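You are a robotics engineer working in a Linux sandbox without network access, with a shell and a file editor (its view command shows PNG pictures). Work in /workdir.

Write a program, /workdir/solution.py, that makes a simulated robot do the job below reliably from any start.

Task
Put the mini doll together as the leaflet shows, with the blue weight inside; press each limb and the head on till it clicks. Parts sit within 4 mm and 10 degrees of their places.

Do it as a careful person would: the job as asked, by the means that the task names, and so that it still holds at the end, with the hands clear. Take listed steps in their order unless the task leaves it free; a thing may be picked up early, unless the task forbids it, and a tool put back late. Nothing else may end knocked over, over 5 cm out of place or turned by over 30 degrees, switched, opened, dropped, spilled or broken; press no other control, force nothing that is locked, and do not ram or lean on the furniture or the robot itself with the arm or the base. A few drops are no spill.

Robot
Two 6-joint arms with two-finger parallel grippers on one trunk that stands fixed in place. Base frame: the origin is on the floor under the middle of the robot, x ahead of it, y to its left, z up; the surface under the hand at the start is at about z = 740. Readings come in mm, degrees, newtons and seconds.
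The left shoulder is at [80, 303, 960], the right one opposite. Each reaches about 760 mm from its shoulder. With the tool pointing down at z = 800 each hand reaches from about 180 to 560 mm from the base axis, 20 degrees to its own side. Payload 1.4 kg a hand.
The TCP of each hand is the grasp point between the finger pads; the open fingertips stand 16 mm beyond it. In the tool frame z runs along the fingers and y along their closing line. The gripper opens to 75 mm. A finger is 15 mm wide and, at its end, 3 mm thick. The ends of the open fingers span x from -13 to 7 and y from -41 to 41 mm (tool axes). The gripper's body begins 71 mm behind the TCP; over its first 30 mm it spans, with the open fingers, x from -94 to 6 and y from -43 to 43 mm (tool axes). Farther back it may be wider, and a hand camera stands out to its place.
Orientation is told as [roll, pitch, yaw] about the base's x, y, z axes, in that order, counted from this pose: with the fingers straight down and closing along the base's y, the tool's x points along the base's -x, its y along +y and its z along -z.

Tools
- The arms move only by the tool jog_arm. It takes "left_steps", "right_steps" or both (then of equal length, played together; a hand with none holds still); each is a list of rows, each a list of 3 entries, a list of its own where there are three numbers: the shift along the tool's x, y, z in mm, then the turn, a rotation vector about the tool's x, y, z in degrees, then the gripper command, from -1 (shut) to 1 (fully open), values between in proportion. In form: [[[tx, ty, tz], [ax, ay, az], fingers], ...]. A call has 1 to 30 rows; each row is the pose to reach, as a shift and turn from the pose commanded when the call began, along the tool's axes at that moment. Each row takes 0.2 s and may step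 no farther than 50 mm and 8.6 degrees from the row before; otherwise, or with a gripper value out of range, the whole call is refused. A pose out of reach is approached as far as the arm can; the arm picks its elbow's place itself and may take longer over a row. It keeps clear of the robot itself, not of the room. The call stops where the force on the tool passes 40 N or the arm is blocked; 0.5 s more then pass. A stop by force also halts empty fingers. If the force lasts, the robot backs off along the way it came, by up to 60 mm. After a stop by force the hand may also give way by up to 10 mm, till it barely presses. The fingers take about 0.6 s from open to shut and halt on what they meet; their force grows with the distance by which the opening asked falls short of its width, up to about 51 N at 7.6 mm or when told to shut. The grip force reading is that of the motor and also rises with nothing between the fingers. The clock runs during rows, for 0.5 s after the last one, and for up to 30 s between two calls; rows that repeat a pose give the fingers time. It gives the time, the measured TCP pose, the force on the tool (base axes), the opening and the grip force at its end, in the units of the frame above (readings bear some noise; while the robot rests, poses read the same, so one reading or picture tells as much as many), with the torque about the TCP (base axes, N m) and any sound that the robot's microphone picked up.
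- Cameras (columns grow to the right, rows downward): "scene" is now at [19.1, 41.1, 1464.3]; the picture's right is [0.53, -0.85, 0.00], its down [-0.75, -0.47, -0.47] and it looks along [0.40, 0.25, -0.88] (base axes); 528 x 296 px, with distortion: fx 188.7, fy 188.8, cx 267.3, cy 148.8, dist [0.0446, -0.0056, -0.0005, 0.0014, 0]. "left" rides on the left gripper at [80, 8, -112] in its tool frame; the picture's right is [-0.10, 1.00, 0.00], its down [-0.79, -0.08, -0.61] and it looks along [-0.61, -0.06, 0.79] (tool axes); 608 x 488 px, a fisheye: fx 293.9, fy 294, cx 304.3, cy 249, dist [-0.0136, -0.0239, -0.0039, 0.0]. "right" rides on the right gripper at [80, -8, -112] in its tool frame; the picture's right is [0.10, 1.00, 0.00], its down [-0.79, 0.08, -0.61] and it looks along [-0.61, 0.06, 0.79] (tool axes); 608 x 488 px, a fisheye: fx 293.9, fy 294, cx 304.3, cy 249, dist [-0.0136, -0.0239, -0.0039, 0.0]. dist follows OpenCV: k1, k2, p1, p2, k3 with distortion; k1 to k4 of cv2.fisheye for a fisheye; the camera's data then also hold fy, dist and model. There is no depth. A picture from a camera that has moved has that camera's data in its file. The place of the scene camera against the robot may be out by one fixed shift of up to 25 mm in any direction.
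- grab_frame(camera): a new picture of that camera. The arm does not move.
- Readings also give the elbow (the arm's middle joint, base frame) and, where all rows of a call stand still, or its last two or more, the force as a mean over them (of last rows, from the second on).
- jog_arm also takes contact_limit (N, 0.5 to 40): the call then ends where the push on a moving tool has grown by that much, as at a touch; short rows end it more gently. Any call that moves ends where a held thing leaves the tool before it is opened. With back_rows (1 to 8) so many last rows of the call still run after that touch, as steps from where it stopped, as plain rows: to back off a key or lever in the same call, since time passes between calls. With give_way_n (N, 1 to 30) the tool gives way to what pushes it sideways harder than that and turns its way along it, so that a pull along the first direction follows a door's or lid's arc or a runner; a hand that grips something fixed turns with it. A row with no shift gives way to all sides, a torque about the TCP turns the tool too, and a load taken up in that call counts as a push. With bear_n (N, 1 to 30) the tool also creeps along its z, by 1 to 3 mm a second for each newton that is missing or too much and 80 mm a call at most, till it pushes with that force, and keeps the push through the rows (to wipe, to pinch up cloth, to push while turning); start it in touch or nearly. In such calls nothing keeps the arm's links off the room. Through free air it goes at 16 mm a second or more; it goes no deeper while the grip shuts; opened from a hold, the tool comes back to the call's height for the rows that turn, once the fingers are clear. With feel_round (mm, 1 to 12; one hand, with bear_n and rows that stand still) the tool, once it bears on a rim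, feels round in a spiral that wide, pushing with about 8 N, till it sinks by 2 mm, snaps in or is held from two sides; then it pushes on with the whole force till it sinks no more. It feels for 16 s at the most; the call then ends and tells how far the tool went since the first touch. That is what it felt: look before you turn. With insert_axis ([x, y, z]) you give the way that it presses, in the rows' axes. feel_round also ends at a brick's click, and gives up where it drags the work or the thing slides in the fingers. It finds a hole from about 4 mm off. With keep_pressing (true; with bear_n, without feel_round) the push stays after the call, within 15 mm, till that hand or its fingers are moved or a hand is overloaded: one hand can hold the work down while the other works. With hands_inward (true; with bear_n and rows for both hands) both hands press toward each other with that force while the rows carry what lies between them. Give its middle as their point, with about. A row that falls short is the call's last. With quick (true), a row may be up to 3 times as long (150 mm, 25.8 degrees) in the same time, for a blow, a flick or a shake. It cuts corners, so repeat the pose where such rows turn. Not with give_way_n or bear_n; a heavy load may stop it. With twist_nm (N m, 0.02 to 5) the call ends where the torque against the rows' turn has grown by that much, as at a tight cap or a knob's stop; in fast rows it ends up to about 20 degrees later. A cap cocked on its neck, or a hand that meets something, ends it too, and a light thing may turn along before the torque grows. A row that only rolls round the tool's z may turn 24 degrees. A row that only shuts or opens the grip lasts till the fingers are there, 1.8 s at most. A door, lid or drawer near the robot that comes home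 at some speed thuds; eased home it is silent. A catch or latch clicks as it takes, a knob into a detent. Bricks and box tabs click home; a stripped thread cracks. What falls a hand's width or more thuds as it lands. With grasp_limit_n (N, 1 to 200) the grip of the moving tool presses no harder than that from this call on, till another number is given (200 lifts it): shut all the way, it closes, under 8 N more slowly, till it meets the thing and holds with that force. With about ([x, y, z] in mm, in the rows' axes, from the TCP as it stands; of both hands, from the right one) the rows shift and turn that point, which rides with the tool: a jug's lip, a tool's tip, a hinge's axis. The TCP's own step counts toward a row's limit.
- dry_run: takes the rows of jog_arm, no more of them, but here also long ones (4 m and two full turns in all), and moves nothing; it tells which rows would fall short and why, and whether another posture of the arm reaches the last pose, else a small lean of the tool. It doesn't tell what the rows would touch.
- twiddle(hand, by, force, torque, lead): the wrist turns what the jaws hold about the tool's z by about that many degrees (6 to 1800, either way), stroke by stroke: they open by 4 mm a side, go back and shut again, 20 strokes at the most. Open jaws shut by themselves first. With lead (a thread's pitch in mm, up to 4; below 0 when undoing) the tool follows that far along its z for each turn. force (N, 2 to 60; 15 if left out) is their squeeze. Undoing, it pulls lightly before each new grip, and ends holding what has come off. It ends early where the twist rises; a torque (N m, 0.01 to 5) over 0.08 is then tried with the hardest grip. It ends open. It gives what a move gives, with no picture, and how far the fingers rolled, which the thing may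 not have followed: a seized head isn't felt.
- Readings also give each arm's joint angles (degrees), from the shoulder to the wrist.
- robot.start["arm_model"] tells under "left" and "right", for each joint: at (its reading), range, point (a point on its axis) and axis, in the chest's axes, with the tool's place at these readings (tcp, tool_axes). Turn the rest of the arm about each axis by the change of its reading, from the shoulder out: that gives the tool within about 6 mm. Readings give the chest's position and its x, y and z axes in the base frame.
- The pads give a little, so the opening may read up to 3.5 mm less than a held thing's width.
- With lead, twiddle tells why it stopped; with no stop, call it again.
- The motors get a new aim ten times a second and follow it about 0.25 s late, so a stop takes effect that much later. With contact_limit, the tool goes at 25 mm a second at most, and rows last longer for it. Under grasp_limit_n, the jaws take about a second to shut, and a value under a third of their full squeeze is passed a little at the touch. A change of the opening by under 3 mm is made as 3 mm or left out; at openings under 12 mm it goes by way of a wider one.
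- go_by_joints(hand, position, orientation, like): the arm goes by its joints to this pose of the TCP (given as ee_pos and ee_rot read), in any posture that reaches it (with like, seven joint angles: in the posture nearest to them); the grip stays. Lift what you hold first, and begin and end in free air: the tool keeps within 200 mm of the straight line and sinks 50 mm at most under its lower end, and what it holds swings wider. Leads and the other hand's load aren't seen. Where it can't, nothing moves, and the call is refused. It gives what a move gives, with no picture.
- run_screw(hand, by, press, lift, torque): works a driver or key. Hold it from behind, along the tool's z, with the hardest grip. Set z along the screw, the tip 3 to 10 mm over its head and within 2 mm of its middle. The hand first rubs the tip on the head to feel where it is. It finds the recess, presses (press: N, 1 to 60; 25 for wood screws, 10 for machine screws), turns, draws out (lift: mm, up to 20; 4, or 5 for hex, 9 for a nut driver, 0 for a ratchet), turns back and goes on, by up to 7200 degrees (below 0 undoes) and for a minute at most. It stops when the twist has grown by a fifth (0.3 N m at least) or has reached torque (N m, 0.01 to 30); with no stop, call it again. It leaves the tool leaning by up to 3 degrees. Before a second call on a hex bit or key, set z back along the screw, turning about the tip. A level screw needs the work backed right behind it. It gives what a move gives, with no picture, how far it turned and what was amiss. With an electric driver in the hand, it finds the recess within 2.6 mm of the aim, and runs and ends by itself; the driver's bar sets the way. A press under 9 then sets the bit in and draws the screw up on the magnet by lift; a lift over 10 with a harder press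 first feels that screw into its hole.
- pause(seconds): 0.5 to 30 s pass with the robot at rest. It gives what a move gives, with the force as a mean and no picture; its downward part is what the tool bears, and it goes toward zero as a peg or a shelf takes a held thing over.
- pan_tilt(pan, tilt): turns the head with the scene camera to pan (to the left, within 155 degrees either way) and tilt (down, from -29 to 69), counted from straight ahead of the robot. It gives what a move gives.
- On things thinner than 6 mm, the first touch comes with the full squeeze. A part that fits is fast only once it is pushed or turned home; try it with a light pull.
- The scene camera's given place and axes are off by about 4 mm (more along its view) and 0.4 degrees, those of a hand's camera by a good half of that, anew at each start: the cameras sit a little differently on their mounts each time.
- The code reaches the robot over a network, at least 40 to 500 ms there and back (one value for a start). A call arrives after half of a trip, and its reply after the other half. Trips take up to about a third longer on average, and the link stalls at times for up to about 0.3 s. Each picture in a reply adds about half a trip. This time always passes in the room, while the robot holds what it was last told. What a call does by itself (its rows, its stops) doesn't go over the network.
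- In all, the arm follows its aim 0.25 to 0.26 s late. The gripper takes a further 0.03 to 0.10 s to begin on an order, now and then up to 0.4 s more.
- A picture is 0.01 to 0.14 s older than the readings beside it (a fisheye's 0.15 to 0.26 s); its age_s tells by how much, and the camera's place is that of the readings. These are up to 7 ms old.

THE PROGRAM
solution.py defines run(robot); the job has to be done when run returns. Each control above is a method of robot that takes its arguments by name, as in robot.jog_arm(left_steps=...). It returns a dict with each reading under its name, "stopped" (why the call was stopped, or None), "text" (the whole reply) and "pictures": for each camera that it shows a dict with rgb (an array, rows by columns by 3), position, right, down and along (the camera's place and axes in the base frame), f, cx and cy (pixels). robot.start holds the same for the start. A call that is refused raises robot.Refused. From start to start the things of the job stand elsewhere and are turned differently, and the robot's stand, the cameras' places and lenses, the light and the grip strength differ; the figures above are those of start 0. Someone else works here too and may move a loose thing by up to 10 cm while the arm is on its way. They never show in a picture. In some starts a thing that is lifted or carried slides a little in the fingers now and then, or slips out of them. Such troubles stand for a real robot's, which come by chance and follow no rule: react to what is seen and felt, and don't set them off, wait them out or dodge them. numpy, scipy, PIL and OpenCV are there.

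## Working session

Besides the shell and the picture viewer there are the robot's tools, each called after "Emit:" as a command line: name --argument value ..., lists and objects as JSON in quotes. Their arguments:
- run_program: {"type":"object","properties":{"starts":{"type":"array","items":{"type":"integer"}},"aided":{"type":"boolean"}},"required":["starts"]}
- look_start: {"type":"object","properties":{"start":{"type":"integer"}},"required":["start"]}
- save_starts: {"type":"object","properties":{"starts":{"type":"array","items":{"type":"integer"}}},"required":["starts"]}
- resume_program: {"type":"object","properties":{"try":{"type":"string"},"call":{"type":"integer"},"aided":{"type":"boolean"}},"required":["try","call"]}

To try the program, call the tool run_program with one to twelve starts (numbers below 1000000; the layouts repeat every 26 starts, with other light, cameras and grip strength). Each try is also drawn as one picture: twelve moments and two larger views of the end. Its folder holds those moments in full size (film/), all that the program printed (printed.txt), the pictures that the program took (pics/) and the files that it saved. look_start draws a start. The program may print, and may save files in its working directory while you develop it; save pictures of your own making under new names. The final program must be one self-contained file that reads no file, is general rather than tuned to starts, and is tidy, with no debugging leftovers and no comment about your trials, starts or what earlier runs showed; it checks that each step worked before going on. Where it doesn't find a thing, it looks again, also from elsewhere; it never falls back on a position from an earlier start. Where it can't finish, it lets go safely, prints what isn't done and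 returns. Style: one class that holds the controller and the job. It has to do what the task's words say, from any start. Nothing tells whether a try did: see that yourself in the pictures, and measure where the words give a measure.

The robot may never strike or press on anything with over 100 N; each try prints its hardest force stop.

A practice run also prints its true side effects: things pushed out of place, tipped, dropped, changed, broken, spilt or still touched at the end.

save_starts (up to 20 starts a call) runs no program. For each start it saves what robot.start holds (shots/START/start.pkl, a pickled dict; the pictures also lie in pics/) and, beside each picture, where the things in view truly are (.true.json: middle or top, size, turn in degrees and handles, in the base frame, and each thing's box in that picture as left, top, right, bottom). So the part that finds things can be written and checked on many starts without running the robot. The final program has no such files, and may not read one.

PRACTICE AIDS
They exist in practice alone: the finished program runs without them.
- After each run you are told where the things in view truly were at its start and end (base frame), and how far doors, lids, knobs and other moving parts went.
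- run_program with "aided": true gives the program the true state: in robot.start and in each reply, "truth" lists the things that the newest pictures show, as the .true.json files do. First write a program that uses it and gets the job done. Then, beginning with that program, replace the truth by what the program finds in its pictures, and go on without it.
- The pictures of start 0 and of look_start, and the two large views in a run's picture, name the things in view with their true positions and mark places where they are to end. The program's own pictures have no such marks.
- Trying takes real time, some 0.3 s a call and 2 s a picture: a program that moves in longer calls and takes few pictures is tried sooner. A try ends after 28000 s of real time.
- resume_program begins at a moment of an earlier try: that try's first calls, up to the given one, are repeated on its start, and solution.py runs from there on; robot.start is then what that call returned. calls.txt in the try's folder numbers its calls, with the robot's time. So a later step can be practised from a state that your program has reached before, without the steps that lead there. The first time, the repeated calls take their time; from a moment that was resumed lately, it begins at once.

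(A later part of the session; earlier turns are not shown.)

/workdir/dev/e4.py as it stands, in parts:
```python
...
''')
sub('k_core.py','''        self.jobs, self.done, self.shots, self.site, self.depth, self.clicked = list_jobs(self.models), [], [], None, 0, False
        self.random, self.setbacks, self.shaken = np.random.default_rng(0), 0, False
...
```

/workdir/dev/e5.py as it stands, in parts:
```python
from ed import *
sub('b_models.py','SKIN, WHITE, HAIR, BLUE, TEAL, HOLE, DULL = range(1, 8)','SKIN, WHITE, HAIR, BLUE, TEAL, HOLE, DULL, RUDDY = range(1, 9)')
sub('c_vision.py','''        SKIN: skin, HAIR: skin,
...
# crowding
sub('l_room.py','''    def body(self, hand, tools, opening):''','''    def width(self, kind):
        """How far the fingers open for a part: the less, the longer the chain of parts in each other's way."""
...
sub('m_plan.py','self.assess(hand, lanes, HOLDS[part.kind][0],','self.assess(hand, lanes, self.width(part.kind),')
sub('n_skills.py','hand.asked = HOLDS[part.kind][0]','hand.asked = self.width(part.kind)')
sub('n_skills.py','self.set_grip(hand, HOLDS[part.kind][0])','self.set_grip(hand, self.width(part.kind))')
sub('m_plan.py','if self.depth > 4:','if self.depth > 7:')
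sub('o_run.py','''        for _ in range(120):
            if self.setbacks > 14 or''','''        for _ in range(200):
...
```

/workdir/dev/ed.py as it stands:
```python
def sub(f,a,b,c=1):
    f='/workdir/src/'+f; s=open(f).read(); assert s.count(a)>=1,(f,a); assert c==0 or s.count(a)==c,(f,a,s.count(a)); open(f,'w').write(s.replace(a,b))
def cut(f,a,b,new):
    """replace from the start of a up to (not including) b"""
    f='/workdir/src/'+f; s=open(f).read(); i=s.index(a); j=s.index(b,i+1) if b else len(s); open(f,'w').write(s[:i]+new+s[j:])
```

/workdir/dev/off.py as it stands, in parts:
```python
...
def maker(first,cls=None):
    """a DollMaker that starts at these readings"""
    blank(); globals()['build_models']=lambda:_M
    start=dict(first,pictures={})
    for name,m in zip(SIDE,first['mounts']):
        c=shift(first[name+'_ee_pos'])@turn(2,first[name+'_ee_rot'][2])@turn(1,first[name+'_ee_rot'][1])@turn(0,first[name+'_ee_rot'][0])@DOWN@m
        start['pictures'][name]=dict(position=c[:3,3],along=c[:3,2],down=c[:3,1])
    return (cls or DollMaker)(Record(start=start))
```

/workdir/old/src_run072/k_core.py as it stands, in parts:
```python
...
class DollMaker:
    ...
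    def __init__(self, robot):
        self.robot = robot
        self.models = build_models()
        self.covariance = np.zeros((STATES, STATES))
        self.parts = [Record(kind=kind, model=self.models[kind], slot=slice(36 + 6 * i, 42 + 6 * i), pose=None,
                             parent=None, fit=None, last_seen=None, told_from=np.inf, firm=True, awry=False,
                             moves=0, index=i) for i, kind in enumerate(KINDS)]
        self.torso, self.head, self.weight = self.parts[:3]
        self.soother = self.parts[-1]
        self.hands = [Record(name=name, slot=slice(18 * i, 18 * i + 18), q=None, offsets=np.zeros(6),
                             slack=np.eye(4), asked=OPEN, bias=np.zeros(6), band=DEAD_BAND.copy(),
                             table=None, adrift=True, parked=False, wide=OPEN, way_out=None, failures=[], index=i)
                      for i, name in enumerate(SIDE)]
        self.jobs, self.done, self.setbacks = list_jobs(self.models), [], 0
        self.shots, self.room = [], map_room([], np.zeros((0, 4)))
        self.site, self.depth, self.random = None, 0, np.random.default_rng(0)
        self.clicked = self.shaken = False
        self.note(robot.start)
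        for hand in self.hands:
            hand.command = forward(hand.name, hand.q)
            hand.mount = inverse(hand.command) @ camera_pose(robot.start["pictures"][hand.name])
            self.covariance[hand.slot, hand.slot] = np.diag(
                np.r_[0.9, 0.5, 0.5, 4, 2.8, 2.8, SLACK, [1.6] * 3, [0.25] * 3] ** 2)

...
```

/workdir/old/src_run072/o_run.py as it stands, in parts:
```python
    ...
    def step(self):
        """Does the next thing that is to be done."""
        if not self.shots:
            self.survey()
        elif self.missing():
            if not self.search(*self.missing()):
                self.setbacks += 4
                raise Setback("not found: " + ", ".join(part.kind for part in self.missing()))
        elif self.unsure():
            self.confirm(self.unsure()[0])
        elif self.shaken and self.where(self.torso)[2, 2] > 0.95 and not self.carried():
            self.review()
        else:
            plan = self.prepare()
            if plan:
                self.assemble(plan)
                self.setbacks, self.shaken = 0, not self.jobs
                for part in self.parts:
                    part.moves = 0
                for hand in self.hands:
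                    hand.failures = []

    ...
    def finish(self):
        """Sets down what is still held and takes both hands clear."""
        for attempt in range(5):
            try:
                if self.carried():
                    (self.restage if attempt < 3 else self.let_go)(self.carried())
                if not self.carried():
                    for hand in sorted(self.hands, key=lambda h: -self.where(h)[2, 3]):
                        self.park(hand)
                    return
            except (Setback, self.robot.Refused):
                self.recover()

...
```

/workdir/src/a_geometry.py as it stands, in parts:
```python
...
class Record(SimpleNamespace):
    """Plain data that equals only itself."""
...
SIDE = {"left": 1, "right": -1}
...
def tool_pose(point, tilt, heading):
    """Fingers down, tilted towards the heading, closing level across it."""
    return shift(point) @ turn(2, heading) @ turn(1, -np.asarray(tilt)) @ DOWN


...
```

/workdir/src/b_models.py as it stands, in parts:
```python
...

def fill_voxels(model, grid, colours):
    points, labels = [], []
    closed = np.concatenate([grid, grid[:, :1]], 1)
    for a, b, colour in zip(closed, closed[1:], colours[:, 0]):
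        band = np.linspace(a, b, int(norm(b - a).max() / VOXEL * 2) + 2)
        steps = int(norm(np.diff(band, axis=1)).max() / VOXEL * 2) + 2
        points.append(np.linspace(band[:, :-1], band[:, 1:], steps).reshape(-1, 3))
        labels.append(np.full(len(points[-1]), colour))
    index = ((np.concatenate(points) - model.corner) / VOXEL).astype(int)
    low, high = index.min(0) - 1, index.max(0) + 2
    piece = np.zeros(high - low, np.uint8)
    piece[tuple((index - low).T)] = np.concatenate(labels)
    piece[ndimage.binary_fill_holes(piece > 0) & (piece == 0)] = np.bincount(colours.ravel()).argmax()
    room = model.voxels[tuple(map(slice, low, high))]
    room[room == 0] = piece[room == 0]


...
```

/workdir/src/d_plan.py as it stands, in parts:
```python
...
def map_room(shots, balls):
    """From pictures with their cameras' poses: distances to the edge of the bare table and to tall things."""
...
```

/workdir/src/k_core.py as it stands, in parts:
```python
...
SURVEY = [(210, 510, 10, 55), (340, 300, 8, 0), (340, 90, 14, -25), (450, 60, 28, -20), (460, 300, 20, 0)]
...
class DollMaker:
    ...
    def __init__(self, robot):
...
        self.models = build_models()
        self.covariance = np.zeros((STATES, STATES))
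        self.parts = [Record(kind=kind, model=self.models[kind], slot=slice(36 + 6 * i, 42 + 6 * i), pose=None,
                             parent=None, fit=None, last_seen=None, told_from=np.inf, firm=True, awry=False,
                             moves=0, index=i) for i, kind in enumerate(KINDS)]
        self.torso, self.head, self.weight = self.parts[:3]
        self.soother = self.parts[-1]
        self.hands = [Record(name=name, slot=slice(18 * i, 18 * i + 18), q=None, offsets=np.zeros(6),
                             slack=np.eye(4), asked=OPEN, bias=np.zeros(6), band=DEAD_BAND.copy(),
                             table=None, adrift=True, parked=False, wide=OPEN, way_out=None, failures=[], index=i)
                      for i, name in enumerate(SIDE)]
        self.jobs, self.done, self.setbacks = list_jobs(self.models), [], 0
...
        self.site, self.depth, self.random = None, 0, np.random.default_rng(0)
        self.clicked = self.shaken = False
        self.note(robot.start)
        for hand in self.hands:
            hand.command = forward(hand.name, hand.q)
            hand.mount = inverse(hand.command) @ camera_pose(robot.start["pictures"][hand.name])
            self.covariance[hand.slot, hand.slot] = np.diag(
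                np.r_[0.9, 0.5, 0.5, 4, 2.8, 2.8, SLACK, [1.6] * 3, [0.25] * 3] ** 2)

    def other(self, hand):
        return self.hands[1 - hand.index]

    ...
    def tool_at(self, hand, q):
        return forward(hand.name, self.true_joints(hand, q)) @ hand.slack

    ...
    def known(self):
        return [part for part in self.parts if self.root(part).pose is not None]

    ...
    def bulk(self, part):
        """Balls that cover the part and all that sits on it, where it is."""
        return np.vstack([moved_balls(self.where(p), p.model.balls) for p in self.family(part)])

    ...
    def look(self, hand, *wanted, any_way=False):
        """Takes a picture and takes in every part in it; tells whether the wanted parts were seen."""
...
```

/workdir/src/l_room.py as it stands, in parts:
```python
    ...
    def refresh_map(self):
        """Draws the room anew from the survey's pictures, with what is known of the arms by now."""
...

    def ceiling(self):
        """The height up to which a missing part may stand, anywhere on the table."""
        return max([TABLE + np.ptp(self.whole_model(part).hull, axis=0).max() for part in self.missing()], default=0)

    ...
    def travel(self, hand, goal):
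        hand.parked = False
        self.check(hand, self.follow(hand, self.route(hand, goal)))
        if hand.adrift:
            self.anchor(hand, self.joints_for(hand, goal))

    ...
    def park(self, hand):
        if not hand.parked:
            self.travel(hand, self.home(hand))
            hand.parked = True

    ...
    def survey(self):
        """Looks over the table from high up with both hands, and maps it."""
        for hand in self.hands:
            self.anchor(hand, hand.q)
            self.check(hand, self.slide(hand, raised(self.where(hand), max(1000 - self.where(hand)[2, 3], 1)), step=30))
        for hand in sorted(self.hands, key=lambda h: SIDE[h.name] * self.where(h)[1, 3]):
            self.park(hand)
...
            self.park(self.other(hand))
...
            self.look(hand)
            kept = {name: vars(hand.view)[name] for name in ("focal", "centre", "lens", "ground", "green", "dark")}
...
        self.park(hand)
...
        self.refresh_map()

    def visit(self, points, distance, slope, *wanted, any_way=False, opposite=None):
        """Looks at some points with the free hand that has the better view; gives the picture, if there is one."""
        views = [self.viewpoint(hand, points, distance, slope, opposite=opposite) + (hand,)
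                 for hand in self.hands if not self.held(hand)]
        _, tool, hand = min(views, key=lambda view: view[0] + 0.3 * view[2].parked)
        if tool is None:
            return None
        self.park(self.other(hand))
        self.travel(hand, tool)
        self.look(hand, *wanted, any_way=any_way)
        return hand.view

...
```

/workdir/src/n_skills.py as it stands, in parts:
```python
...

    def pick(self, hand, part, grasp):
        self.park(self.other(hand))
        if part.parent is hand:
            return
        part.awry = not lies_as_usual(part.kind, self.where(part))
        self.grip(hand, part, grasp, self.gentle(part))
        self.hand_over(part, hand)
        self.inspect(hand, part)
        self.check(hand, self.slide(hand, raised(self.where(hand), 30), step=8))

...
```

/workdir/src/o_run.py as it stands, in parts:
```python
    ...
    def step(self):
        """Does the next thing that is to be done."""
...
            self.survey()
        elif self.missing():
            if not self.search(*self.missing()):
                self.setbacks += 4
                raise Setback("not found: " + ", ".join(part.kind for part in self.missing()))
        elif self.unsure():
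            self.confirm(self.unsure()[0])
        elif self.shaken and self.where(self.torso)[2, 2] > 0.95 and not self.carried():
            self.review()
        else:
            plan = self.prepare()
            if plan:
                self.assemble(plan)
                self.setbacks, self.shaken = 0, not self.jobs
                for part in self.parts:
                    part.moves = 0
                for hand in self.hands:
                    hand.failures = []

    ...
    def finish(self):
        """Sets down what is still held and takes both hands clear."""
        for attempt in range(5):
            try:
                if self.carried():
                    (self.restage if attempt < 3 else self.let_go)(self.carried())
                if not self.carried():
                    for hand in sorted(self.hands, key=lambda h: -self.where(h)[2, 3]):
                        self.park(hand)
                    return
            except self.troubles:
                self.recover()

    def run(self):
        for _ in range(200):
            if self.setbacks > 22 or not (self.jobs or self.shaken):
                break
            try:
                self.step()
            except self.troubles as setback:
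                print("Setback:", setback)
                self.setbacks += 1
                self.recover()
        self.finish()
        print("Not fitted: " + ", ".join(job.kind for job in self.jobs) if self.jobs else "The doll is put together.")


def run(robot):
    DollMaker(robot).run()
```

```bash
cd /workdir/dev; export OMP_NUM_THREADS=1 OPENBLAS_NUM_THREADS=1
python3 - <<'E'
from ed import *
f='l_room.py'
cut(f,'        shots = [(self.tool_at(hand, q) @ hand.mount, view)','    def ceiling','''        shots = [(self.tool_at(hand, q) @ hand.mount, view) for hand, q, view in self.shots]
        self.room = map_room(shots, self.clutter)

''')
cut(f,'''        for hand in self.hands:
            side = SIDE[hand.name]
            for x, y, tilt, heading in SURVEY:''','    def visit','''        while self.tour:
            hand, (x, y, tilt, heading) = self.tour.pop(0)
            self.park(self.other(hand))
            self.travel(hand, tool_pose((x, y * SIDE[hand.name], 1030), tilt, heading * SIDE[hand.name]))
            self.look(hand)
            kept = {name: vars(hand.view)[name] for name in ("focal", "centre", "lens", "ground", "green", "dark")}
            self.shots.append((hand, hand.q, Record(**kept)))
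        self.park(hand)
        self.clutter = np.vstack([self.bulk(part) for part in self.known()] + [np.zeros((0, 4))])
        self.refresh_map()

''')
sub('k_core.py','''        self.shots, self.room = [], map_room([], np.zeros((0, 4)))
''','''        self.tour = [(hand, stop) for hand in self.hands for stop in SURVEY]
        self.shots, self.clutter, self.room = [], None, map_room([], np.zeros((0, 4)))
''')
sub('k_core.py','''        self.robot = robot
''','''        self.robot, self.troubles = robot, (Setback, robot.Refused, ValueError)
''')
sub('o_run.py',"if not self.shots:","if self.clutter is None:")
sub('o_run.py',"except (Setback, self.robot.Refused)","except self.troubles",2)
E
cat ../src/x_dev.py; cat ../build.sh ../resume.sh
```

```text
import pickle, time, os, sys, types
sys.modules['rec'] = types.ModuleType('rec'); sys.modules['rec'].Record = Record; Record.__module__ = 'rec'
np.set_printoptions(precision=2, suppress=True, linewidth=190)


def true_pose(t):
    c = np.array(t['centre'], float); n = t['name'].split()[-1]
    if n in ('torso', 'head'):
        return n, shift(c[0], c[1], TABLE) @ turn(2, t['yaw'] - 90) @ shift(-2.2 * (n == 'head'), 0, 0)
    if n == 'leg':
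        return n, shift(c[0], c[1], TABLE) @ turn(2, t['yaw'] + 173.3) @ shift(-40, 0, 0) @ REST[n]
    if n == 'arm':
        n, s = ('left arm', 1) if t['tilt'] == 94 else ('right arm', -1)
        return n, shift(c[0], c[1], TABLE) @ turn(2, t['yaw'] + 90 * s) @ shift(-22.5, 20 * s, 0) @ REST[n]
    return n, shift(c[0], c[1], TABLE)


class Counting:
    def __init__(s, robot):
        s.r = robot; s.start = robot.start; s.Refused = robot.Refused; s.n = 0; s.last = robot.start; s.truth = robot.start.get('truth')
    def __getattr__(s, k):
        def f(**kw):
            s.n += 1; s.last = getattr(s.r, k)(**kw)
            if s.last.get('truth'): s.truth = s.last['truth']
            if s.last.get('stopped'): print('#%d STOPPED' % s.n, s.last['stopped'])
            extra = [l for l in s.last['text'].split('\n') if not l.startswith(('left', 'right', 'clock', 'chest', 'head pan', 'stops so far', 'stopped in'))]
            extra += [l for l in s.last['text'].split('\n') if 'reach' in l]
            if extra and k != 'grab_frame': print('#%d' % s.n, k, extra)
            return s.last
        return f


class Trial(DollMaker):
    quiet = True
    def __init__(s, robot):
        os.makedirs('dbg', exist_ok=True)
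        if 'BLOB' in globals():
            s.robot = Counting(robot); s.models = build_models(); s.load(BLOB)
        else: super().__init__(Counting(robot))
    def say(s, *a): print('#%d' % s.robot.n, *a)
    def state(s, full):
        return pickle.dumps({k: v for k, v in s.__dict__.items() if k not in ('robot', 'models', 'view', 'shots', 'plan') and (full or k != 'room')}, 4)
    def dump(s, name):
        for p in s.parts: p.model = None
        views = [h.__dict__.pop('view', None) for h in s.hands]
        open('dbg/%s.pkl' % name, 'wb').write(pickle.dumps((s.robot.n, s.state(not name.isdigit()))))
        for p in s.parts: p.model = s.models[p.kind]
        for h, v in zip(s.hands, views): h.view = v
    def load(s, blob):
        s.robot.n, st = pickle.loads(blob); s.__dict__.update(pickle.loads(st)); s.shots = [None]; s.clicked = False; s.__dict__.setdefault('shaken', False)
        for j in s.jobs:
            for k in list_jobs(s.models):
                if k.kind == j.kind and norm(k.seats[0, :3, 3] - j.seats[0, :3, 3]) < 12: j.__dict__.update(k.__dict__)
        for h in s.hands: h.__dict__.setdefault('failures', []); h.view = Record(focal=np.array([294., 294]), centre=np.array([304., 246]), lens=[0, -.0039, -.0239, -.0136, 1], green=np.zeros((488, 608)))
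        for p in s.parts: p.model = s.models[p.kind]; p.__dict__.setdefault('awry', False)
    def snapshot(s, hand):
        v = super().snapshot(hand); s.dump('%04d' % s.robot.n)
        pickle.dump(dict(s.robot.last['pictures'][hand.name], rgb=cv2.imencode('.png', v.rgb)[1], hand=hand.name), open('dbg/%04d.pic' % s.robot.n, 'wb'))
        return v
    def draw(s, view):
        k = 2; im = cv2.resize((255 * (view.rgb / 255.) ** .7).astype(np.uint8), None, fx=k, fy=k, interpolation=cv2.INTER_CUBIC)
        for p in s.known():
            l = outline(view, p.model, s.expectation(view, p).pose, s.surroundings(view, p))
            if len(l.point) < 3: continue
            find_edges(view, l, 3)
            for uv, q, o in zip(project(view, l.point), l.sure, l.offset):
                cv2.circle(im, tuple(np.round(uv * k + .5).astype(int).tolist()), 1, (80, 80, 255) if q < .3 else (0, 255, 0) if abs(o) < 1 else (255, 0, 0), -1)
        cv2.imwrite('dbg/%04d_%s.jpg' % (s.robot.n, view.hand.name), im[..., ::-1])
    def look(s, hand, *wanted, **kw):
        r = super().look(hand, *wanted, **kw); s.draw(hand.view)
        s.say('look', hand.name, r, ' '.join('%s%s:%.2f/%d/%d' % ('' if p.fit.good else '!', p.kind.replace(' ', '')[:5], p.fit.match, p.fit.shown, p.fit.oddness) for p in s.known() if p.fit and p.fit.shown > 15))
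        return r
    def settle(s, hand, goal):
        n = s.robot.n; super().settle(hand, goal); m = twist_about(s.where(hand)[:3, 3], goal @ inverse(s.where(hand)))
        if norm(m[:3]) > 2: s.say('settle', hand.name, s.robot.n - n, m)
    def follow(s, hand, path, learn=True, extra=0.):
        q0, c0 = hand.q.copy(), backward(hand.name, hand.command); r = super().follow(hand, path, learn, extra)
        with open('dbg/follow.txt', 'a') as f: print(s.robot.n, hand.index, int(learn), len(path), *np.r_[q0, c0, path[-1], backward(hand.name, hand.command), hand.q].round(3), file=f)
        return r
    def from_truth(s, things):
        for t in things:
            k, P = true_pose(t)
            for p in s.parts:
                if p.kind == k and (p.pose is None or norm(p.pose[:3, 3] - P[:3, 3]) < 20):
                    if p.pose is None: s.assume(p, None, P, 2, 3); s.put_on_table(p)
                    break
    def refresh_map(s):
        if s.shots[0] is not None: super().refresh_map()
    def pick(s, hand, part, grasp):
        s.say('PICK', hand.name, part.kind, 'at', twist_of(s.where(part)), 'tilt %.0f' % tilt_of(s.where(part) @ grasp)); super().pick(hand, part, grasp)
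        s.say('picked', hand.opening, twist_of(grasp @ part.pose))
    def put_down(s, hand, part, station):
        s.say('PUT', twist_of(station)); super().put_down(hand, part, station); s.say('put', part.pose is not None and twist_of(inverse(station) @ s.where(part)))
    def watch(s, plan, touched=0.):
        a = twist_of(inverse(s.where(s.torso) @ plan.seat) @ s.where(plan.part)); super().watch(plan, touched)
        s.say('read', a[:3], 'seen', twist_of(inverse(s.where(s.torso) @ plan.seat) @ s.where(plan.part)), 'F', plan.hand.force)
    def prepare(s):
        s.dump('P%04d' % s.robot.n); return super().prepare()
    def hold(s, plan):
        s.plan = plan; s.dump('hold%04d' % s.robot.n); s.say('HOLD'); super().hold(plan)
    def pulse(s, plan, *a):
        r = super().pulse(plan, *a); s.say('pulse', plan.job.kind, a, r, 'SNAP' * s.clicked); return r
    def press(s, plan):
        s.plan = plan; s.dump('press%04d' % s.robot.n); super().press(plan)
    def assemble(s, plan):
        s.say('JOB', plan.job.kind); super().assemble(plan); s.say('done', plan.job.kind, twist_of(inverse(plan.seat) @ plan.part.pose))
    def recover(s):
        import traceback; s.say('RECOVER', [(f.name, f.lineno) for f in traceback.extract_tb(sys.exc_info()[2])][2:]); super().recover()
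    def forget(s, part):
        s.say('FORGET', part.kind); super().forget(part)
    def accept(s, view, part, fit, anew):
        super().accept(view, part, fit, anew)
        if anew: s.say('FOUND', part.kind, twist_of(s.where(part)).round(), 'merit %.2f' % fit.merit)


def run(robot):
    os.makedirs('dbg', exist_ok=True); out = sys.stdout; sys.stdout = open('dbg/log.txt', 'w', 1)
    try: Trial(robot).run()
    finally:
        sys.stdout = out; lines = open('dbg/log.txt').read().split('\n')
        print('; '.join(l[9:] for l in lines if l.startswith('Setback'))[:400], '|', lines[-2])
#!/bin/sh
cd /workdir/src; cat [a-w]_*.py "$@" > ../solution.py
#!/bin/sh
# resume.sh RUN STATE files...
r=$(ls -d runs/$1* | head -1); f=$(find $r -name "$2.pkl" | head -1); shift; shift
python3 -c "import base64,zlib;print('\nimport base64,zlib\nBLOB=zlib.decompress(base64.b64decode(%r))'%base64.b64encode(zlib.compress(open('$f','rb').read())).decode())" > src/z_blob.py
./build.sh x_dev.py z_blob.py "$@"
```

```bash
cd /workdir/dev; export OMP_NUM_THREADS=1 OPENBLAS_NUM_THREADS=1
python3 - <<'E'
from ed import *
sub('x_dev.py',"'shots', 'plan')","'shots', 'plan', 'troubles')")
sub('x_dev.py',"s.shots = [None]; s.clicked","s.shots = [None]; s.clutter = 0; s.troubles = (Setback, getattr(s.robot, 'Refused', Setback), ValueError); s.clicked")
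E
sed -i 's/Record(start=start))/Record(start=start,Refused=Setback))/' off.py
cd ..; ./build.sh; awk 'length>120{print FILENAME": "FNR}' solution.py; wc solution.py
cat > dev/lint.py <<'E'
import ast,re,collections,sys
src=open('/workdir/solution.py').read(); t=ast.parse(src)
words=collections.Counter(re.findall(r'[A-Za-z_]\w*',re.sub(r'""".*?"""','',re.sub(r'#.*','',src),flags=re.S)))
print('once:',sorted(w for w,c in words.items() if c==1 and any(isinstance(n,(ast.FunctionDef,ast.ClassDef)) and n.name==w or isinstance(n,ast.Name) and n.id==w and isinstance(n.ctx,ast.Store) or isinstance(n,ast.Attribute) and n.attr==w and isinstance(n.ctx,ast.Store) or isinstance(n,ast.arg) and n.arg==w for n in ast.walk(t))))
for f in ast.walk(t):
    if isinstance(f,ast.FunctionDef):
        st={n.id for n in ast.walk(f) if isinstance(n,ast.Name) and isinstance(n.ctx,ast.Store)}|{a.arg for a in f.args.args}; ld={n.id for n in ast.walk(f) if isinstance(n,ast.Name) and isinstance(n.ctx,ast.Load)}
        if st-ld-{'_'}: print(f.name,'unused',st-ld-{'_'})
import builtins
g={n.id for n in ast.walk(t) if isinstance(n,ast.Name) and isinstance(n.ctx,ast.Store)}|{n.name for n in ast.walk(t) if isinstance(n,(ast.FunctionDef,ast.ClassDef,ast.ExceptHandler))}|{a.arg for a in ast.walk(t) if isinstance(a,ast.arg)}|{(a.asname or a.name) for a in ast.walk(t) if isinstance(a,ast.alias)}|set(dir(builtins))
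print('undefined',{n.id for n in ast.walk(t) if isinstance(n,ast.Name)}-g)
C=[c for c in t.body if isinstance(c,ast.ClassDef) and c.name=='DollMaker'][0]
m={f.name for f in C.body if isinstance(f,ast.FunctionDef)}|{n.attr for n in ast.walk(C) if isinstance(n,ast.Attribute) and isinstance(n.ctx,ast.Store)}
print('self?',{n.attr for n in ast.walk(C) if isinstance(n,ast.Attribute) and isinstance(n.value,ast.Name) and n.value.id=='self'}-m)
print('no doc:',[f.name for f in ast.walk(t) if isinstance(f,ast.FunctionDef) and not ast.get_docstring(f) and f.end_lineno-f.lineno>7])
E
python3 dev/lint.py
```

```text
  2446  16397 132437 solution.py
once: ['__init__']
true_joints unused {'self'}
body unused {'self'}
home unused {'self'}
undefined set()
self? set()
no doc: ['torso_shape', 'leg_shape', 'arm_shape', 'head_shape', 'fill_voxels', 'build_models', '__init__', 'pick', 'run']
```

```bash
cd /workdir/dev; export OMP_NUM_THREADS=1 OPENBLAS_NUM_THREADS=1
python3 - <<'E'
from ed import *
sub('b_models.py','def fill_voxels(model, grid, colours):\n','def fill_voxels(model, grid, colours):\n    """Enters a closed piece in the model\'s voxels, by its colours."""\n')
sub('n_skills.py','    def pick(self, hand, part, grasp):\n','    def pick(self, hand, part, grasp):\n        """Takes the part up, unless the hand has it already."""\n')
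sub('o_run.py','    def run(self):\n','    def run(self):\n        """Works till all is fitted and checked, or till one job has had too many setbacks."""\n')
E
cd ..; ./build.sh; python3 -c "import solution"; rm -rf old/src_run073; cp -r src old/src_run073
```

```text
(no output)
```

Emit:
run_program --starts '[252,253,254,255,256,257,258,259,260,261,262,263]'

```text
start 252: the program ran to its end; ended at 1097 s after 667 calls; force stops 0; side effects: none; picture: runs/073_start252/film.png
truly, at the start (base frame, mm): mini doll torso middle [493.0, 92.0, 788.0], turned -149.0 degrees; body weight middle [583.0, 181.0, 781.0], turned 20.0 degrees; mini doll leg middle [450.0, 218.0, 758.0], turned -5.0 degrees; mini doll leg middle [441.0, -7.0, 758.0], turned -18.0 degrees; mini doll arm middle [565.0, 271.0, 750.0], turned -180.0 degrees; mini doll arm middle [608.0, 60.0, 750.0], turned -164.0 degrees; mini doll head middle [542.0, -188.0, 774.0], turned 99.0 degrees; magnetic soother middle [526.0, 16.0, 748.0], turned 19.0 degrees; pink baby t-shirt middle [583.0, -500.0, 742.0], its own corners (two of the hem, then the upper outer ends) [[416.0, -653.0, 742.0], [388.0, -385.0, 745.0], [649.0, -283.0, 743.0], [693.0, -699.0, 743.0]], the middle of its top edge [743.0, -483.0, 742.0], 100% lying open
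truly, at the end (base frame, mm): mini doll torso middle [494.0, 107.0, 788.0], turned -92.0 degrees; mini doll leg middle [432.0, 141.0, 760.0], turned -125.0 degrees; mini doll leg middle [430.0, 78.0, 760.0], turned 116.0 degrees; mini doll arm middle [467.0, 154.0, 809.0], turned -168.0 degrees; mini doll arm middle [464.0, 62.0, 810.0], turned 164.0 degrees; mini doll head middle [491.0, 107.0, 862.0], turned -92.0 degrees; magnetic soother middle [451.0, 108.0, 846.0], turned 88.0 degrees; pink baby t-shirt middle [583.0, -500.0, 742.0], its own corners (two of the hem, then the upper outer ends) [[416.0, -653.0, 742.0], [388.0, -385.0, 745.0], [649.0, -283.0, 743.0], [693.0, -699.0, 743.0]], the middle of its top edge [743.0, -483.0, 742.0], 100% lying open
The doll is put together.

start 253: the program ran to its end; ended at 1219 s after 688 calls; force stops 0; side effects: none; picture: runs/073_start253/film.png
truly, at the start (base frame, mm): mini doll torso middle [532.0, 62.0, 788.0], turned 12.0 degrees; body weight middle [469.0, 186.0, 781.0], turned -81.0 degrees; mini doll leg middle [511.0, 240.0, 758.0], turned 17.0 degrees; mini doll leg middle [458.0, -52.0, 758.0], turned -16.0 degrees; mini doll arm middle [542.0, 175.0, 750.0], turned 173.0 degrees; mini doll arm middle [611.0, -53.0, 750.0], turned 175.0 degrees; mini doll head middle [533.0, -199.0, 774.0], turned -136.0 degrees; magnetic soother middle [446.0, 35.0, 748.0], turned -116.0 degrees; pink baby t-shirt middle [583.0, -500.0, 742.0], its own corners (two of the hem, then the upper outer ends) [[416.0, -653.0, 742.0], [388.0, -385.0, 745.0], [649.0, -283.0, 743.0], [693.0, -699.0, 743.0]], the middle of its top edge [743.0, -483.0, 742.0], 100% lying open
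truly, at the end (base frame, mm): mini doll torso middle [517.0, -93.0, 788.0], turned 157.0 degrees; mini doll leg middle [571.0, -47.0, 760.0], turned 124.0 degrees; mini doll leg middle [513.0, -23.0, 760.0], turned 13.0 degrees; mini doll arm middle [570.0, -85.0, 809.0], turned 81.0 degrees; mini doll arm middle [486.0, -50.0, 810.0], turned 53.0 degrees; mini doll head middle [518.0, -91.0, 862.0], turned 157.0 degrees; magnetic soother middle [534.0, -54.0, 846.0], turned 157.0 degrees; pink baby t-shirt middle [583.0, -500.0, 742.0], its own corners (two of the hem, then the upper outer ends) [[416.0, -653.0, 742.0], [388.0, -385.0, 745.0], [649.0, -283.0, 743.0], [693.0, -699.0, 743.0]], the middle of its top edge [743.0, -483.0, 742.0], 100% lying open
The doll is put together.

start 254: the program ran to its end; ended at 1232 s after 641 calls; force stops 0; side effects: none; picture: runs/073_start254/film.png
truly, at the start (base frame, mm): mini doll torso middle [395.0, 266.0, 788.0], turned 44.0 degrees; body weight middle [527.0, 280.0, 781.0], turned 125.0 degrees; mini doll leg middle [557.0, 83.0, 758.0], turned 1.0 degrees; mini doll leg middle [450.0, -42.0, 758.0], turned 27.0 degrees; mini doll arm middle [566.0, 161.0, 750.0], turned -169.0 degrees; mini doll arm middle [527.0, -122.0, 750.0], turned -173.0 degrees; mini doll head middle [557.0, 9.0, 774.0], turned 97.0 degrees; magnetic soother middle [340.0, -84.0, 748.0], turned -150.0 degrees; pink baby t-shirt middle [533.0, -550.0, 742.0], its own corners (two of the hem, then the upper outer ends) [[366.0, -703.0, 742.0], [338.0, -435.0, 745.0], [599.0, -333.0, 743.0], [643.0, -749.0, 743.0]], the middle of its top edge [693.0, -533.0, 742.0], 100% lying open
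truly, at the end (base frame, mm): mini doll torso middle [458.0, 162.0, 788.0], turned -89.0 degrees; mini doll leg middle [394.0, 192.0, 760.0], turned 72.0 degrees; mini doll leg middle [396.0, 129.0, 760.0], turned -68.0 degrees; mini doll arm middle [429.0, 207.0, 809.0], turned -165.0 degrees; mini doll arm middle [431.0, 116.0, 810.0], turned 168.0 degrees; mini doll head middle [455.0, 162.0, 862.0], turned -88.0 degrees; magnetic soother middle [415.0, 161.0, 846.0], turned 92.0 degrees; pink baby t-shirt middle [533.0, -550.0, 742.0], its own corners (two of the hem, then the upper outer ends) [[366.0, -703.0, 742.0], [338.0, -435.0, 745.0], [599.0, -333.0, 743.0], [643.0, -749.0, 743.0]], the middle of its top edge [693.0, -533.0, 742.0], 100% lying open
Setback: the weight has slid in the fingers
The doll is put together.

start 255: the program ran to its end; ended at 1676 s after 1034 calls; force stops 0; side effects: none; picture: runs/073_start255/film.png
truly, at the start (base frame, mm): mini doll torso middle [506.0, 93.0, 788.0], turned -83.0 degrees; body weight middle [469.0, -15.0, 781.0], turned 50.0 degrees; mini doll leg middle [543.0, 250.0, 758.0], turned 23.0 degrees; mini doll leg middle [621.0, -152.0, 758.0], turned 6.0 degrees; mini doll arm middle [697.0, 153.0, 750.0], turned 170.0 degrees; mini doll arm middle [666.0, -6.0, 750.0], turned 172.0 degrees; mini doll head middle [548.0, -301.0, 774.0], turned -120.0 degrees; magnetic soother middle [590.0, 63.0, 748.0], turned -84.0 degrees; pink baby t-shirt middle [633.0, -550.0, 742.0], its own corners (two of the hem, then the upper outer ends) [[466.0, -703.0, 742.0], [438.0, -435.0, 745.0], [699.0, -333.0, 743.0], [743.0, -749.0, 743.0]], the middle of its top edge [793.0, -533.0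, 742.0], 100% lying open
truly, at the end (base frame, mm): mini doll torso middle [534.0, 126.0, 788.0], turned -100.0 degrees; mini doll leg middle [477.0, 168.0, 760.0], turned 62.0 degrees; mini doll leg middle [466.0, 106.0, 760.0], turned -99.0 degrees; mini doll arm middle [513.0, 176.0, 809.0], turned -176.0 degrees; mini doll arm middle [498.0, 86.0, 810.0], turned 157.0 degrees; mini doll head middle [531.0, 127.0, 862.0], turned -100.0 degrees; magnetic soother middle [491.0, 134.0, 846.0], turned 80.0 degrees
Setback: the left hand was stopped
Setback: no room to set the torso down
Setback: the left hand was stopped
Setback: the right arm slipped out
Setback: the right hand was stopped
The doll is put together.

start 256: the program ran to its end; ended at 2123 s after 1134 calls; force stops 0; side effects: none; picture: runs/073_start256/film.png
truly, at the start (base frame, mm): mini doll torso middle [519.0, -201.0, 788.0], turned -172.0 degrees; body weight middle [686.0, 263.0, 781.0], turned -9.0 degrees; mini doll leg middle [464.0, 210.0, 758.0], turned 37.0 degrees; mini doll leg middle [586.0, -11.0, 758.0], turned 12.0 degrees; mini doll arm middle [562.0, 233.0, 750.0], turned -149.0 degrees; mini doll arm middle [626.0, -76.0, 750.0], turned -172.0 degrees; mini doll head middle [564.0, 75.0, 774.0], turned 115.0 degrees; magnetic soother middle [633.0, 66.0, 748.0], turned -174.0 degrees
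truly, at the end (base frame, mm): mini doll torso middle [496.0, 200.0, 788.0], turned -118.0 degrees; mini doll leg middle [455.0, 258.0, 760.0], turned 42.0 degrees; mini doll leg middle [425.0, 203.0, 760.0], turned -107.0 degrees; mini doll arm middle [493.0, 254.0, 809.0], turned 165.0 degrees; mini doll arm middle [449.0, 174.0, 810.0], turned 138.0 degrees; mini doll head middle [493.0, 202.0, 862.0], turned -121.0 degrees; magnetic soother middle [459.0, 223.0, 846.0], turned 59.0 degrees; pink baby t-shirt middle [583.0, -550.0, 742.0], its own corners (two of the hem, then the upper outer ends) [[416.0, -703.0, 742.0], [388.0, -435.0, 745.0], [649.0, -333.0, 743.0], [693.0, -749.0, 743.0]], the middle of its top edge [743.0, -533.0, 742.0], 100% lying open
Setback: the right hand was stopped
Setback: the left arm has slid in the fingers
Setback: the left hand was stopped
Setback: the right hand was stopped
Setback: the left hand was stopped
The doll is put together.

start 257: the program ran to its end; ended at 1237 s after 737 calls; force stops 0; side effects: none; picture: runs/073_start257/film.png
truly, at the start (base frame, mm): mini doll torso middle [470.0, 26.0, 788.0], turned -37.0 degrees; body weight middle [120.0, 460.0, 781.0], turned 69.0 degrees; mini doll leg middle [277.0, 365.0, 758.0], turned 66.0 degrees; mini doll leg middle [314.0, 286.0, 758.0], turned 75.0 degrees; mini doll arm middle [262.0, 483.0, 750.0], turned -159.0 degrees; mini doll arm middle [412.0, 332.0, 750.0], turned -126.0 degrees; mini doll head middle [551.0, 206.0, 774.0], turned 68.0 degrees; magnetic soother middle [341.0, 157.0, 748.0], turned -150.0 degrees; leaflet middle [461.0, 559.0, 873.0], turned -55.0 degrees
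truly, at the end (base frame, mm): mini doll torso middle [502.0, 22.0, 788.0], turned -74.0 degrees; mini doll leg middle [433.0, 35.0, 760.0], turned -105.0 degrees; mini doll leg middle [450.0, -26.0, 760.0], turned 131.0 degrees; mini doll arm middle [462.0, 58.0, 809.0], turned -150.0 degrees; mini doll arm middle [487.0, -30.0, 810.0], turned -178.0 degrees; mini doll head middle [499.0, 21.0, 862.0], turned -74.0 degrees; magnetic soother middle [460.0, 10.0, 846.0], turned 106.0 degrees; leaflet middle [461.0, 559.0, 873.0], turned -55.0 degrees
Setback: the right arm has slid in the fingers
The doll is put together.

start 258: the program ran to its end; ended at 1140 s after 643 calls; force stops 0; side effects: none; picture: runs/073_start258/film.png
truly, at the start (base frame, mm): mini doll torso middle [467.0, 152.0, 788.0], turned 142.0 degrees; body weight middle [395.0, 305.0, 781.0], turned 37.0 degrees; mini doll leg middle [470.0, 241.0, 758.0], turned 7.0 degrees; mini doll leg middle [507.0, -59.0, 758.0], turned 11.0 degrees; mini doll arm middle [583.0, 308.0, 750.0], turned -146.0 degrees; mini doll arm middle [487.0, 19.0, 750.0], turned 169.0 degrees; mini doll head middle [594.0, 211.0, 774.0], turned -48.0 degrees; magnetic soother middle [621.0, 91.0, 748.0], turned -9.0 degrees
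truly, at the end (base frame, mm): mini doll torso middle [498.0, 132.0, 788.0], turned -95.0 degrees; mini doll leg middle [438.0, 168.0, 760.0], turned 74.0 degrees; mini doll leg middle [433.0, 105.0, 760.0], turned 125.0 degrees; mini doll arm middle [473.0, 180.0, 810.0], turned -171.0 degrees; mini doll arm middle [466.0, 88.0, 810.0], turned 162.0 degrees; mini doll head middle [495.0, 132.0, 862.0], turned -94.0 degrees; magnetic soother middle [455.0, 135.0, 846.0], turned 86.0 degrees; pink baby t-shirt middle [583.0, -450.0, 742.0], its own corners (two of the hem, then the upper outer ends) [[416.0, -603.0, 742.0], [388.0, -335.0, 745.0], [649.0, -233.0, 743.0], [693.0, -649.0, 743.0]], the middle of its top edge [743.0, -433.0, 742.0], 100% lying open
Setback: the head is not where it was
Setback: the soother slipped out
The doll is put together.

start 259: the program ran to its end; ended at 1264 s after 609 calls; force stops 0; side effects: none; picture: runs/073_start259/film.png
truly, at the start (base frame, mm): mini doll torso middle [462.0, -209.0, 788.0], turned 71.0 degrees; body weight middle [406.0, 365.0, 781.0], turned 61.0 degrees; mini doll leg middle [591.0, 328.0, 758.0], turned 10.0 degrees; mini doll leg middle [420.0, -18.0, 758.0], turned -28.0 degrees; mini doll arm middle [622.0, 200.0, 750.0], turned -144.0 degrees; mini doll arm middle [562.0, -33.0, 750.0], turned 147.0 degrees; mini doll head middle [527.0, 106.0, 774.0], turned -84.0 degrees; magnetic soother middle [416.0, 268.0, 748.0], turned -78.0 degrees
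truly, at the end (base frame, mm): mini doll torso middle [510.0, -150.0, 788.0], turned -81.0 degrees; mini doll leg middle [453.0, -191.0, 760.0], turned -67.0 degrees; mini doll leg middle [443.0, -129.0, 760.0], turned -110.0 degrees; mini doll arm middle [475.0, -109.0, 809.0], turned -157.0 degrees; mini doll arm middle [490.0, -200.0, 809.0], turned 175.0 degrees; mini doll head middle [508.0, -151.0, 862.0], turned -81.0 degrees; magnetic soother middle [468.0, -157.0, 846.0], turned -81.0 degrees; pink baby t-shirt middle [583.0, -500.0, 742.0], its own corners (two of the hem, then the upper outer ends) [[416.0, -653.0, 742.0], [388.0, -385.0, 745.0], [649.0, -283.0, 743.0], [693.0, -699.0, 743.0]], the middle of its top edge [743.0, -483.0, 742.0], 100% lying open
Setback: the leg has slid in the fingers
The doll is put together.

start 260: the program ran to its end; ended at 1379 s after 874 calls; force stops 0; side effects: none; picture: runs/073_start260/film.png
truly, at the start (base frame, mm): mini doll torso middle [356.0, 137.0, 788.0], turned 31.0 degrees; body weight middle [318.0, 423.0, 781.0], turned 127.0 degrees; mini doll leg middle [373.0, 279.0, 758.0], turned -21.0 degrees; mini doll leg middle [387.0, -19.0, 758.0], turned 19.0 degrees; mini doll arm middle [528.0, 319.0, 750.0], turned -172.0 degrees; mini doll arm middle [573.0, 56.0, 750.0], turned -159.0 degrees; mini doll head middle [477.0, 162.0, 774.0], turned -143.0 degrees; magnetic soother middle [275.0, 152.0, 748.0], turned -89.0 degrees; pink baby t-shirt middle [484.0, -450.0, 742.0], its own corners (two of the hem, then the upper outer ends) [[317.0, -603.0, 742.0], [288.0, -335.0, 745.0], [549.0, -232.0, 743.0], [593.0, -648.0, 743.0]], the middle of its top edge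 [643.0, -433.0, 742.0], 100% lying open
truly, at the end (base frame, mm): mini doll torso middle [529.0, -128.0, 788.0], turned -82.0 degrees; mini doll leg middle [471.0, -168.0, 760.0], turned 124.0 degrees; mini doll leg middle [462.0, -106.0, 760.0], turned 79.0 degrees; mini doll arm middle [494.0, -87.0, 810.0], turned -158.0 degrees; mini doll arm middle [507.0, -177.0, 809.0], turned 174.0 degrees; mini doll head middle [526.0, -128.0, 862.0], turned -82.0 degrees; magnetic soother middle [486.0, -134.0, 846.0], turned 98.0 degrees; pink baby t-shirt middle [484.0, -450.0, 742.0], its own corners (two of the hem, then the upper outer ends) [[317.0, -603.0, 742.0], [288.0, -335.0, 745.0], [549.0, -232.0, 743.0], [593.0, -648.0, 743.0]], the middle of its top edge [643.0, -433.0, 742.0], 100% lying open
Setback: the leg won't enter
The doll is put together.

start 261: the program ran to its end; ended at 1273 s after 655 calls; force stops 0; side effects: none; picture: runs/073_start261/film.png
truly, at the start (base frame, mm): mini doll torso middle [461.0, 117.0, 788.0], turned 145.0 degrees; body weight middle [426.0, 59.0, 781.0], turned 68.0 degrees; mini doll leg middle [330.0, 115.0, 758.0], turned 80.0 degrees; mini doll leg middle [597.0, -57.0, 758.0], turned 70.0 degrees; mini doll arm middle [459.0, 245.0, 750.0], turned -102.0 degrees; mini doll arm middle [511.0, 25.0, 750.0], turned -137.0 degrees; mini doll head middle [654.0, -128.0, 774.0], turned -146.0 degrees; magnetic soother middle [606.0, 50.0, 748.0], turned 26.0 degrees; leaflet middle [707.0, 320.0, 873.0], turned -51.0 degrees
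truly, at the end (base frame, mm): mini doll torso middle [477.0, 108.0, 788.0], turned -97.0 degrees; mini doll leg middle [411.0, 85.0, 760.0], turned -86.0 degrees; mini doll leg middle [419.0, 147.0, 760.0], turned -129.0 degrees; mini doll arm middle [455.0, 157.0, 809.0], turned -174.0 degrees; mini doll arm middle [443.0, 66.0, 810.0], turned 159.0 degrees; mini doll head middle [474.0, 108.0, 862.0], turned -97.0 degrees; magnetic soother middle [434.0, 113.0, 846.0], turned -97.0 degrees
The doll is put together.

start 262: the program ran to its end; ended at 1283 s after 755 calls; force stops 0; side effects: none; picture: runs/073_start262/film.png
truly, at the start (base frame, mm): mini doll torso middle [526.0, 49.0, 788.0], turned 124.0 degrees; body weight middle [664.0, 341.0, 781.0], turned -163.0 degrees; mini doll leg middle [545.0, 288.0, 758.0], turned 10.0 degrees; mini doll leg middle [515.0, -74.0, 758.0], turned 2.0 degrees; mini doll arm middle [631.0, 152.0, 750.0], turned -179.0 degrees; mini doll arm middle [620.0, -112.0, 750.0], turned -172.0 degrees; mini doll head middle [510.0, -201.0, 774.0], turned 9.0 degrees; magnetic soother middle [411.0, 131.0, 748.0], turned 29.0 degrees; pink baby t-shirt middle [583.0, -550.0, 742.0], its own corners (two of the hem, then the upper outer ends) [[416.0, -703.0, 742.0], [388.0, -435.0, 745.0], [649.0, -333.0, 743.0], [693.0, -749.0, 743.0]], the middle of its top edge [743.0, -533.0, 742.0], 100% lying open
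truly, at the end (base frame, mm): mini doll torso middle [514.0, 18.0, 788.0], turned -85.0 degrees; mini doll leg middle [449.0, 44.0, 760.0], turned 76.0 degrees; mini doll leg middle [454.0, -19.0, 760.0], turned -67.0 degrees; mini doll arm middle [482.0, 61.0, 810.0], turned -162.0 degrees; mini doll arm middle [489.0, -30.0, 810.0], turned 171.0 degrees; mini doll head middle [511.0, 17.0, 862.0], turned -85.0 degrees; magnetic soother middle [471.0, 14.0, 846.0], turned -85.0 degrees; pink baby t-shirt middle [583.0, -550.0, 742.0], its own corners (two of the hem, then the upper outer ends) [[416.0, -703.0, 742.0], [388.0, -435.0, 745.0], [649.0, -333.0, 743.0], [693.0, -749.0, 743.0]], the middle of its top edge [743.0, -533.0, 742.0], 100% lying open
Setback: no room to set the right arm down
Setback: no room to set the right arm down
Setback: the left arm slipped out
The doll is put together.

start 263: the program ran to its end; ended at 1286 s after 705 calls; force stops 0; side effects: none; picture: runs/073_start263/film.png
truly, at the start (base frame, mm): mini doll torso middle [467.0, 197.0, 788.0], turned -101.0 degrees; body weight middle [239.0, 188.0, 781.0], turned -147.0 degrees; mini doll leg middle [301.0, 143.0, 758.0], turned 9.0 degrees; mini doll leg middle [267.0, -153.0, 758.0], turned 36.0 degrees; mini doll arm middle [372.0, 1.0, 750.0], turned -176.0 degrees; mini doll arm middle [441.0, -109.0, 750.0], turned 179.0 degrees; mini doll head middle [383.0, -374.0, 774.0], turned -130.0 degrees; magnetic soother middle [274.0, -285.0, 748.0], turned 61.0 degrees; pink baby t-shirt middle [433.0, -650.0, 742.0], its own corners (two of the hem, then the upper outer ends) [[266.0, -803.0, 742.0], [238.0, -535.0, 745.0], [499.0,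 -433.0, 743.0], [542.0, -849.0, 743.0]], the middle of its top edge [593.0, -633.0, 742.0], 100% lying open; leaflet middle [652.0, 34.0, 873.0], turned -100.0 degrees
truly, at the end (base frame, mm): mini doll torso middle [448.0, 116.0, 788.0], turned -88.0 degrees; mini doll leg middle [384.0, 146.0, 760.0], turned 75.0 degrees; mini doll leg middle [386.0, 83.0, 760.0], turned 117.0 degrees; mini doll arm middle [419.0, 161.0, 810.0], turned -165.0 degrees; mini doll arm middle [421.0, 69.0, 810.0], turned 168.0 degrees; mini doll head middle [445.0, 116.0, 862.0], turned -88.0 degrees; magnetic soother middle [405.0, 114.0, 846.0], turned 92.0 degrees; pink baby t-shirt middle [433.0, -650.0, 742.0], its own corners (two of the hem, then the upper outer ends) [[266.0, -803.0, 742.0], [238.0, -535.0, 745.0], [499.0, -433.0, 743.0], [542.0, -849.0, 743.0]], the middle of its top edge [593.0, -633.0, 742.0], 100% lying open
Setback: the left hand was stopped
Setback: the right arm is not where it was
The doll is put together.
```

```bash
cd /workdir/runs; ls 073_start255 | head; for s in 255 256 263; do echo == $s; grep -n -i "stop\|reach\|block" 073_start$s/calls.txt | cut -c1-260 | head; done; head -c 600 073_start255/calls.txt; grep -h "hand was stopped" 07[0-2]*/printed.txt | wc -l
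```

```text
calls.txt
film
film.png
pics
printed.txt
solution.py
== 255
== 256
== 263
1 1.2 s go_by_joints
2 2.4 s jog_arm
3 3.2 s go_by_joints
4 4.4 s jog_arm
5 7.4 s jog_arm
6 9.8 s jog_arm
7 12.4 s jog_arm
8 12.5 s grab_frame
9 16.4 s jog_arm
10 16.5 s grab_frame
11 21.4 s jog_arm
12 22.5 s pause
13 22.6 s grab_frame
14 26.6 s jog_arm
15 27.7 s pause
16 27.8 s grab_frame
17 31.9 s jog_arm
18 33.0 s pause
19 33.0 s grab_frame
20 35.7 s jog_arm
21 36.8 s pause
22 39.6 s jog_arm
23 40.7 s pause
24 40.7 s grab_frame
25 45.2 s jog_arm
26 46.3 s pause
27 46.4 s grab_frame
28 49.4 s jog_arm
29 49.4 s grab_frame
30 52.4 s jog_arm
31 53.5 s pause
32 53.6 s grab_frame
33 57.3 s jog_ar9
```

View /workdir/runs/073_start256/film.png

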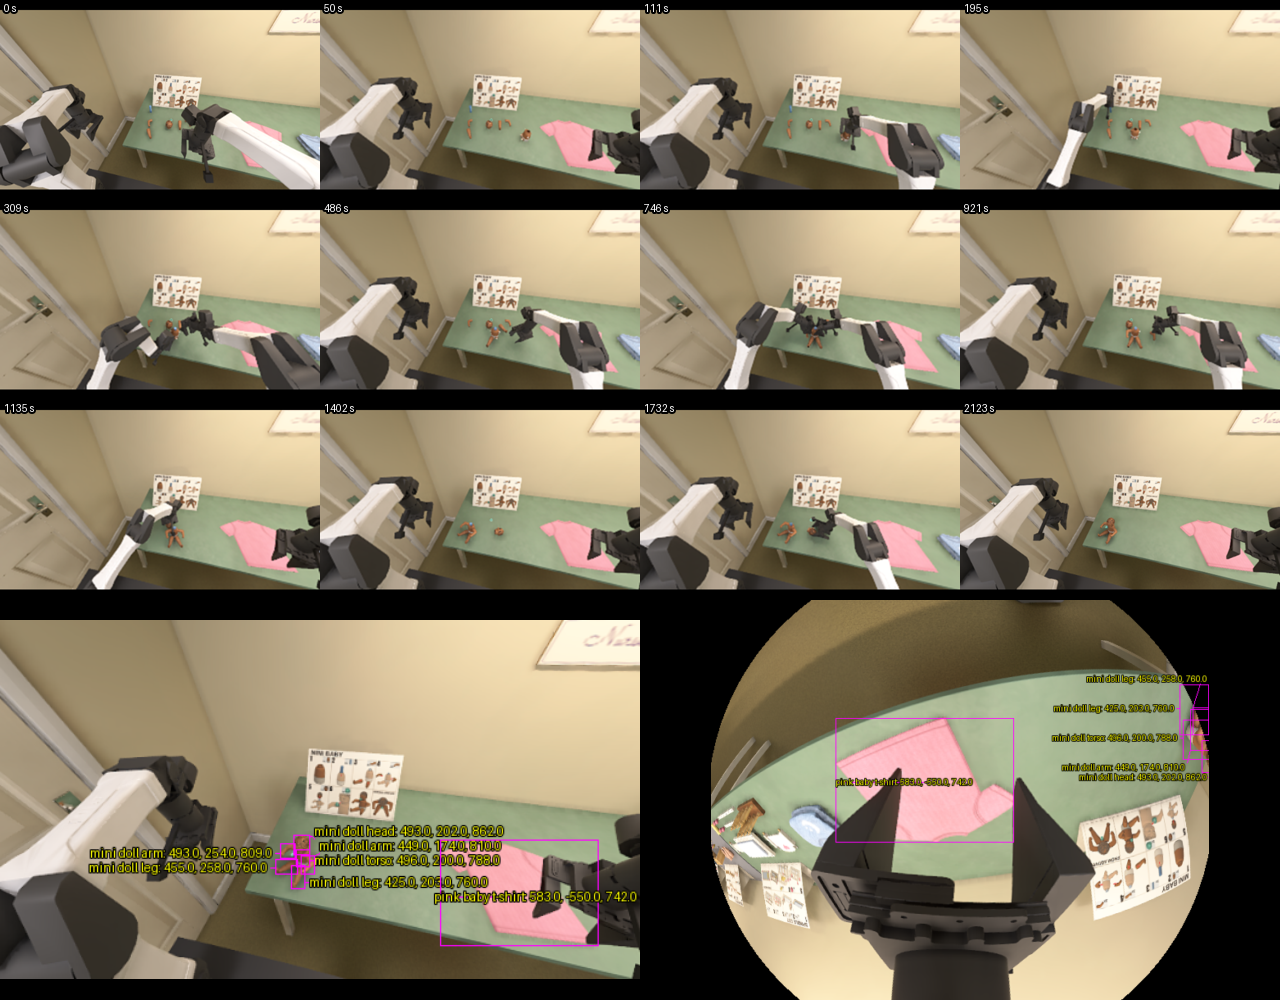

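```bash
cd /workdir; cp solution.py old/solution_run073.py; ./build.sh x_dev.py; cat dev/q.sh
```

```text
#!/bin/sh
# q.sh RUN: the main events of every start of a run
for d in /workdir/runs/$1*; do [ -f $d/dbg/log.txt ] && cp $d/dbg/log.txt $d/printed.txt; echo "== $d"; sed '/^Traceback/,$d' $d/printed.txt | grep -v -e ' look ' -e ' read ' -e ' settle ' -e 'heard: snap' -e ' picked ' -e ' put ' -e ' HOLD' -e ' JOB ' -e ' done ' -e 'SNAP$'| awk '/DROPPED|PICK/{p=1} p' | sed "s/  */ /g; s/\([0-9]\)\.[0-9]* /\1 /g; s/\([0-9]\)\.[0-9]*\]/\1]/g; s/'centre': //g; s/'yaw': //g; s/'tilt': /t/g; s/\.0,/,/g; s/('\([a-z_]*\)', [0-9]*)/\1/g; s/ at \[[^]]*\]//g" | cut -c1-130 | awk '{k=$0; sub(/^#[0-9]* /,"",k); if(k==a||k==b){}else print; b=a; a=k}' | tr "\n" ";"; echo; done
```

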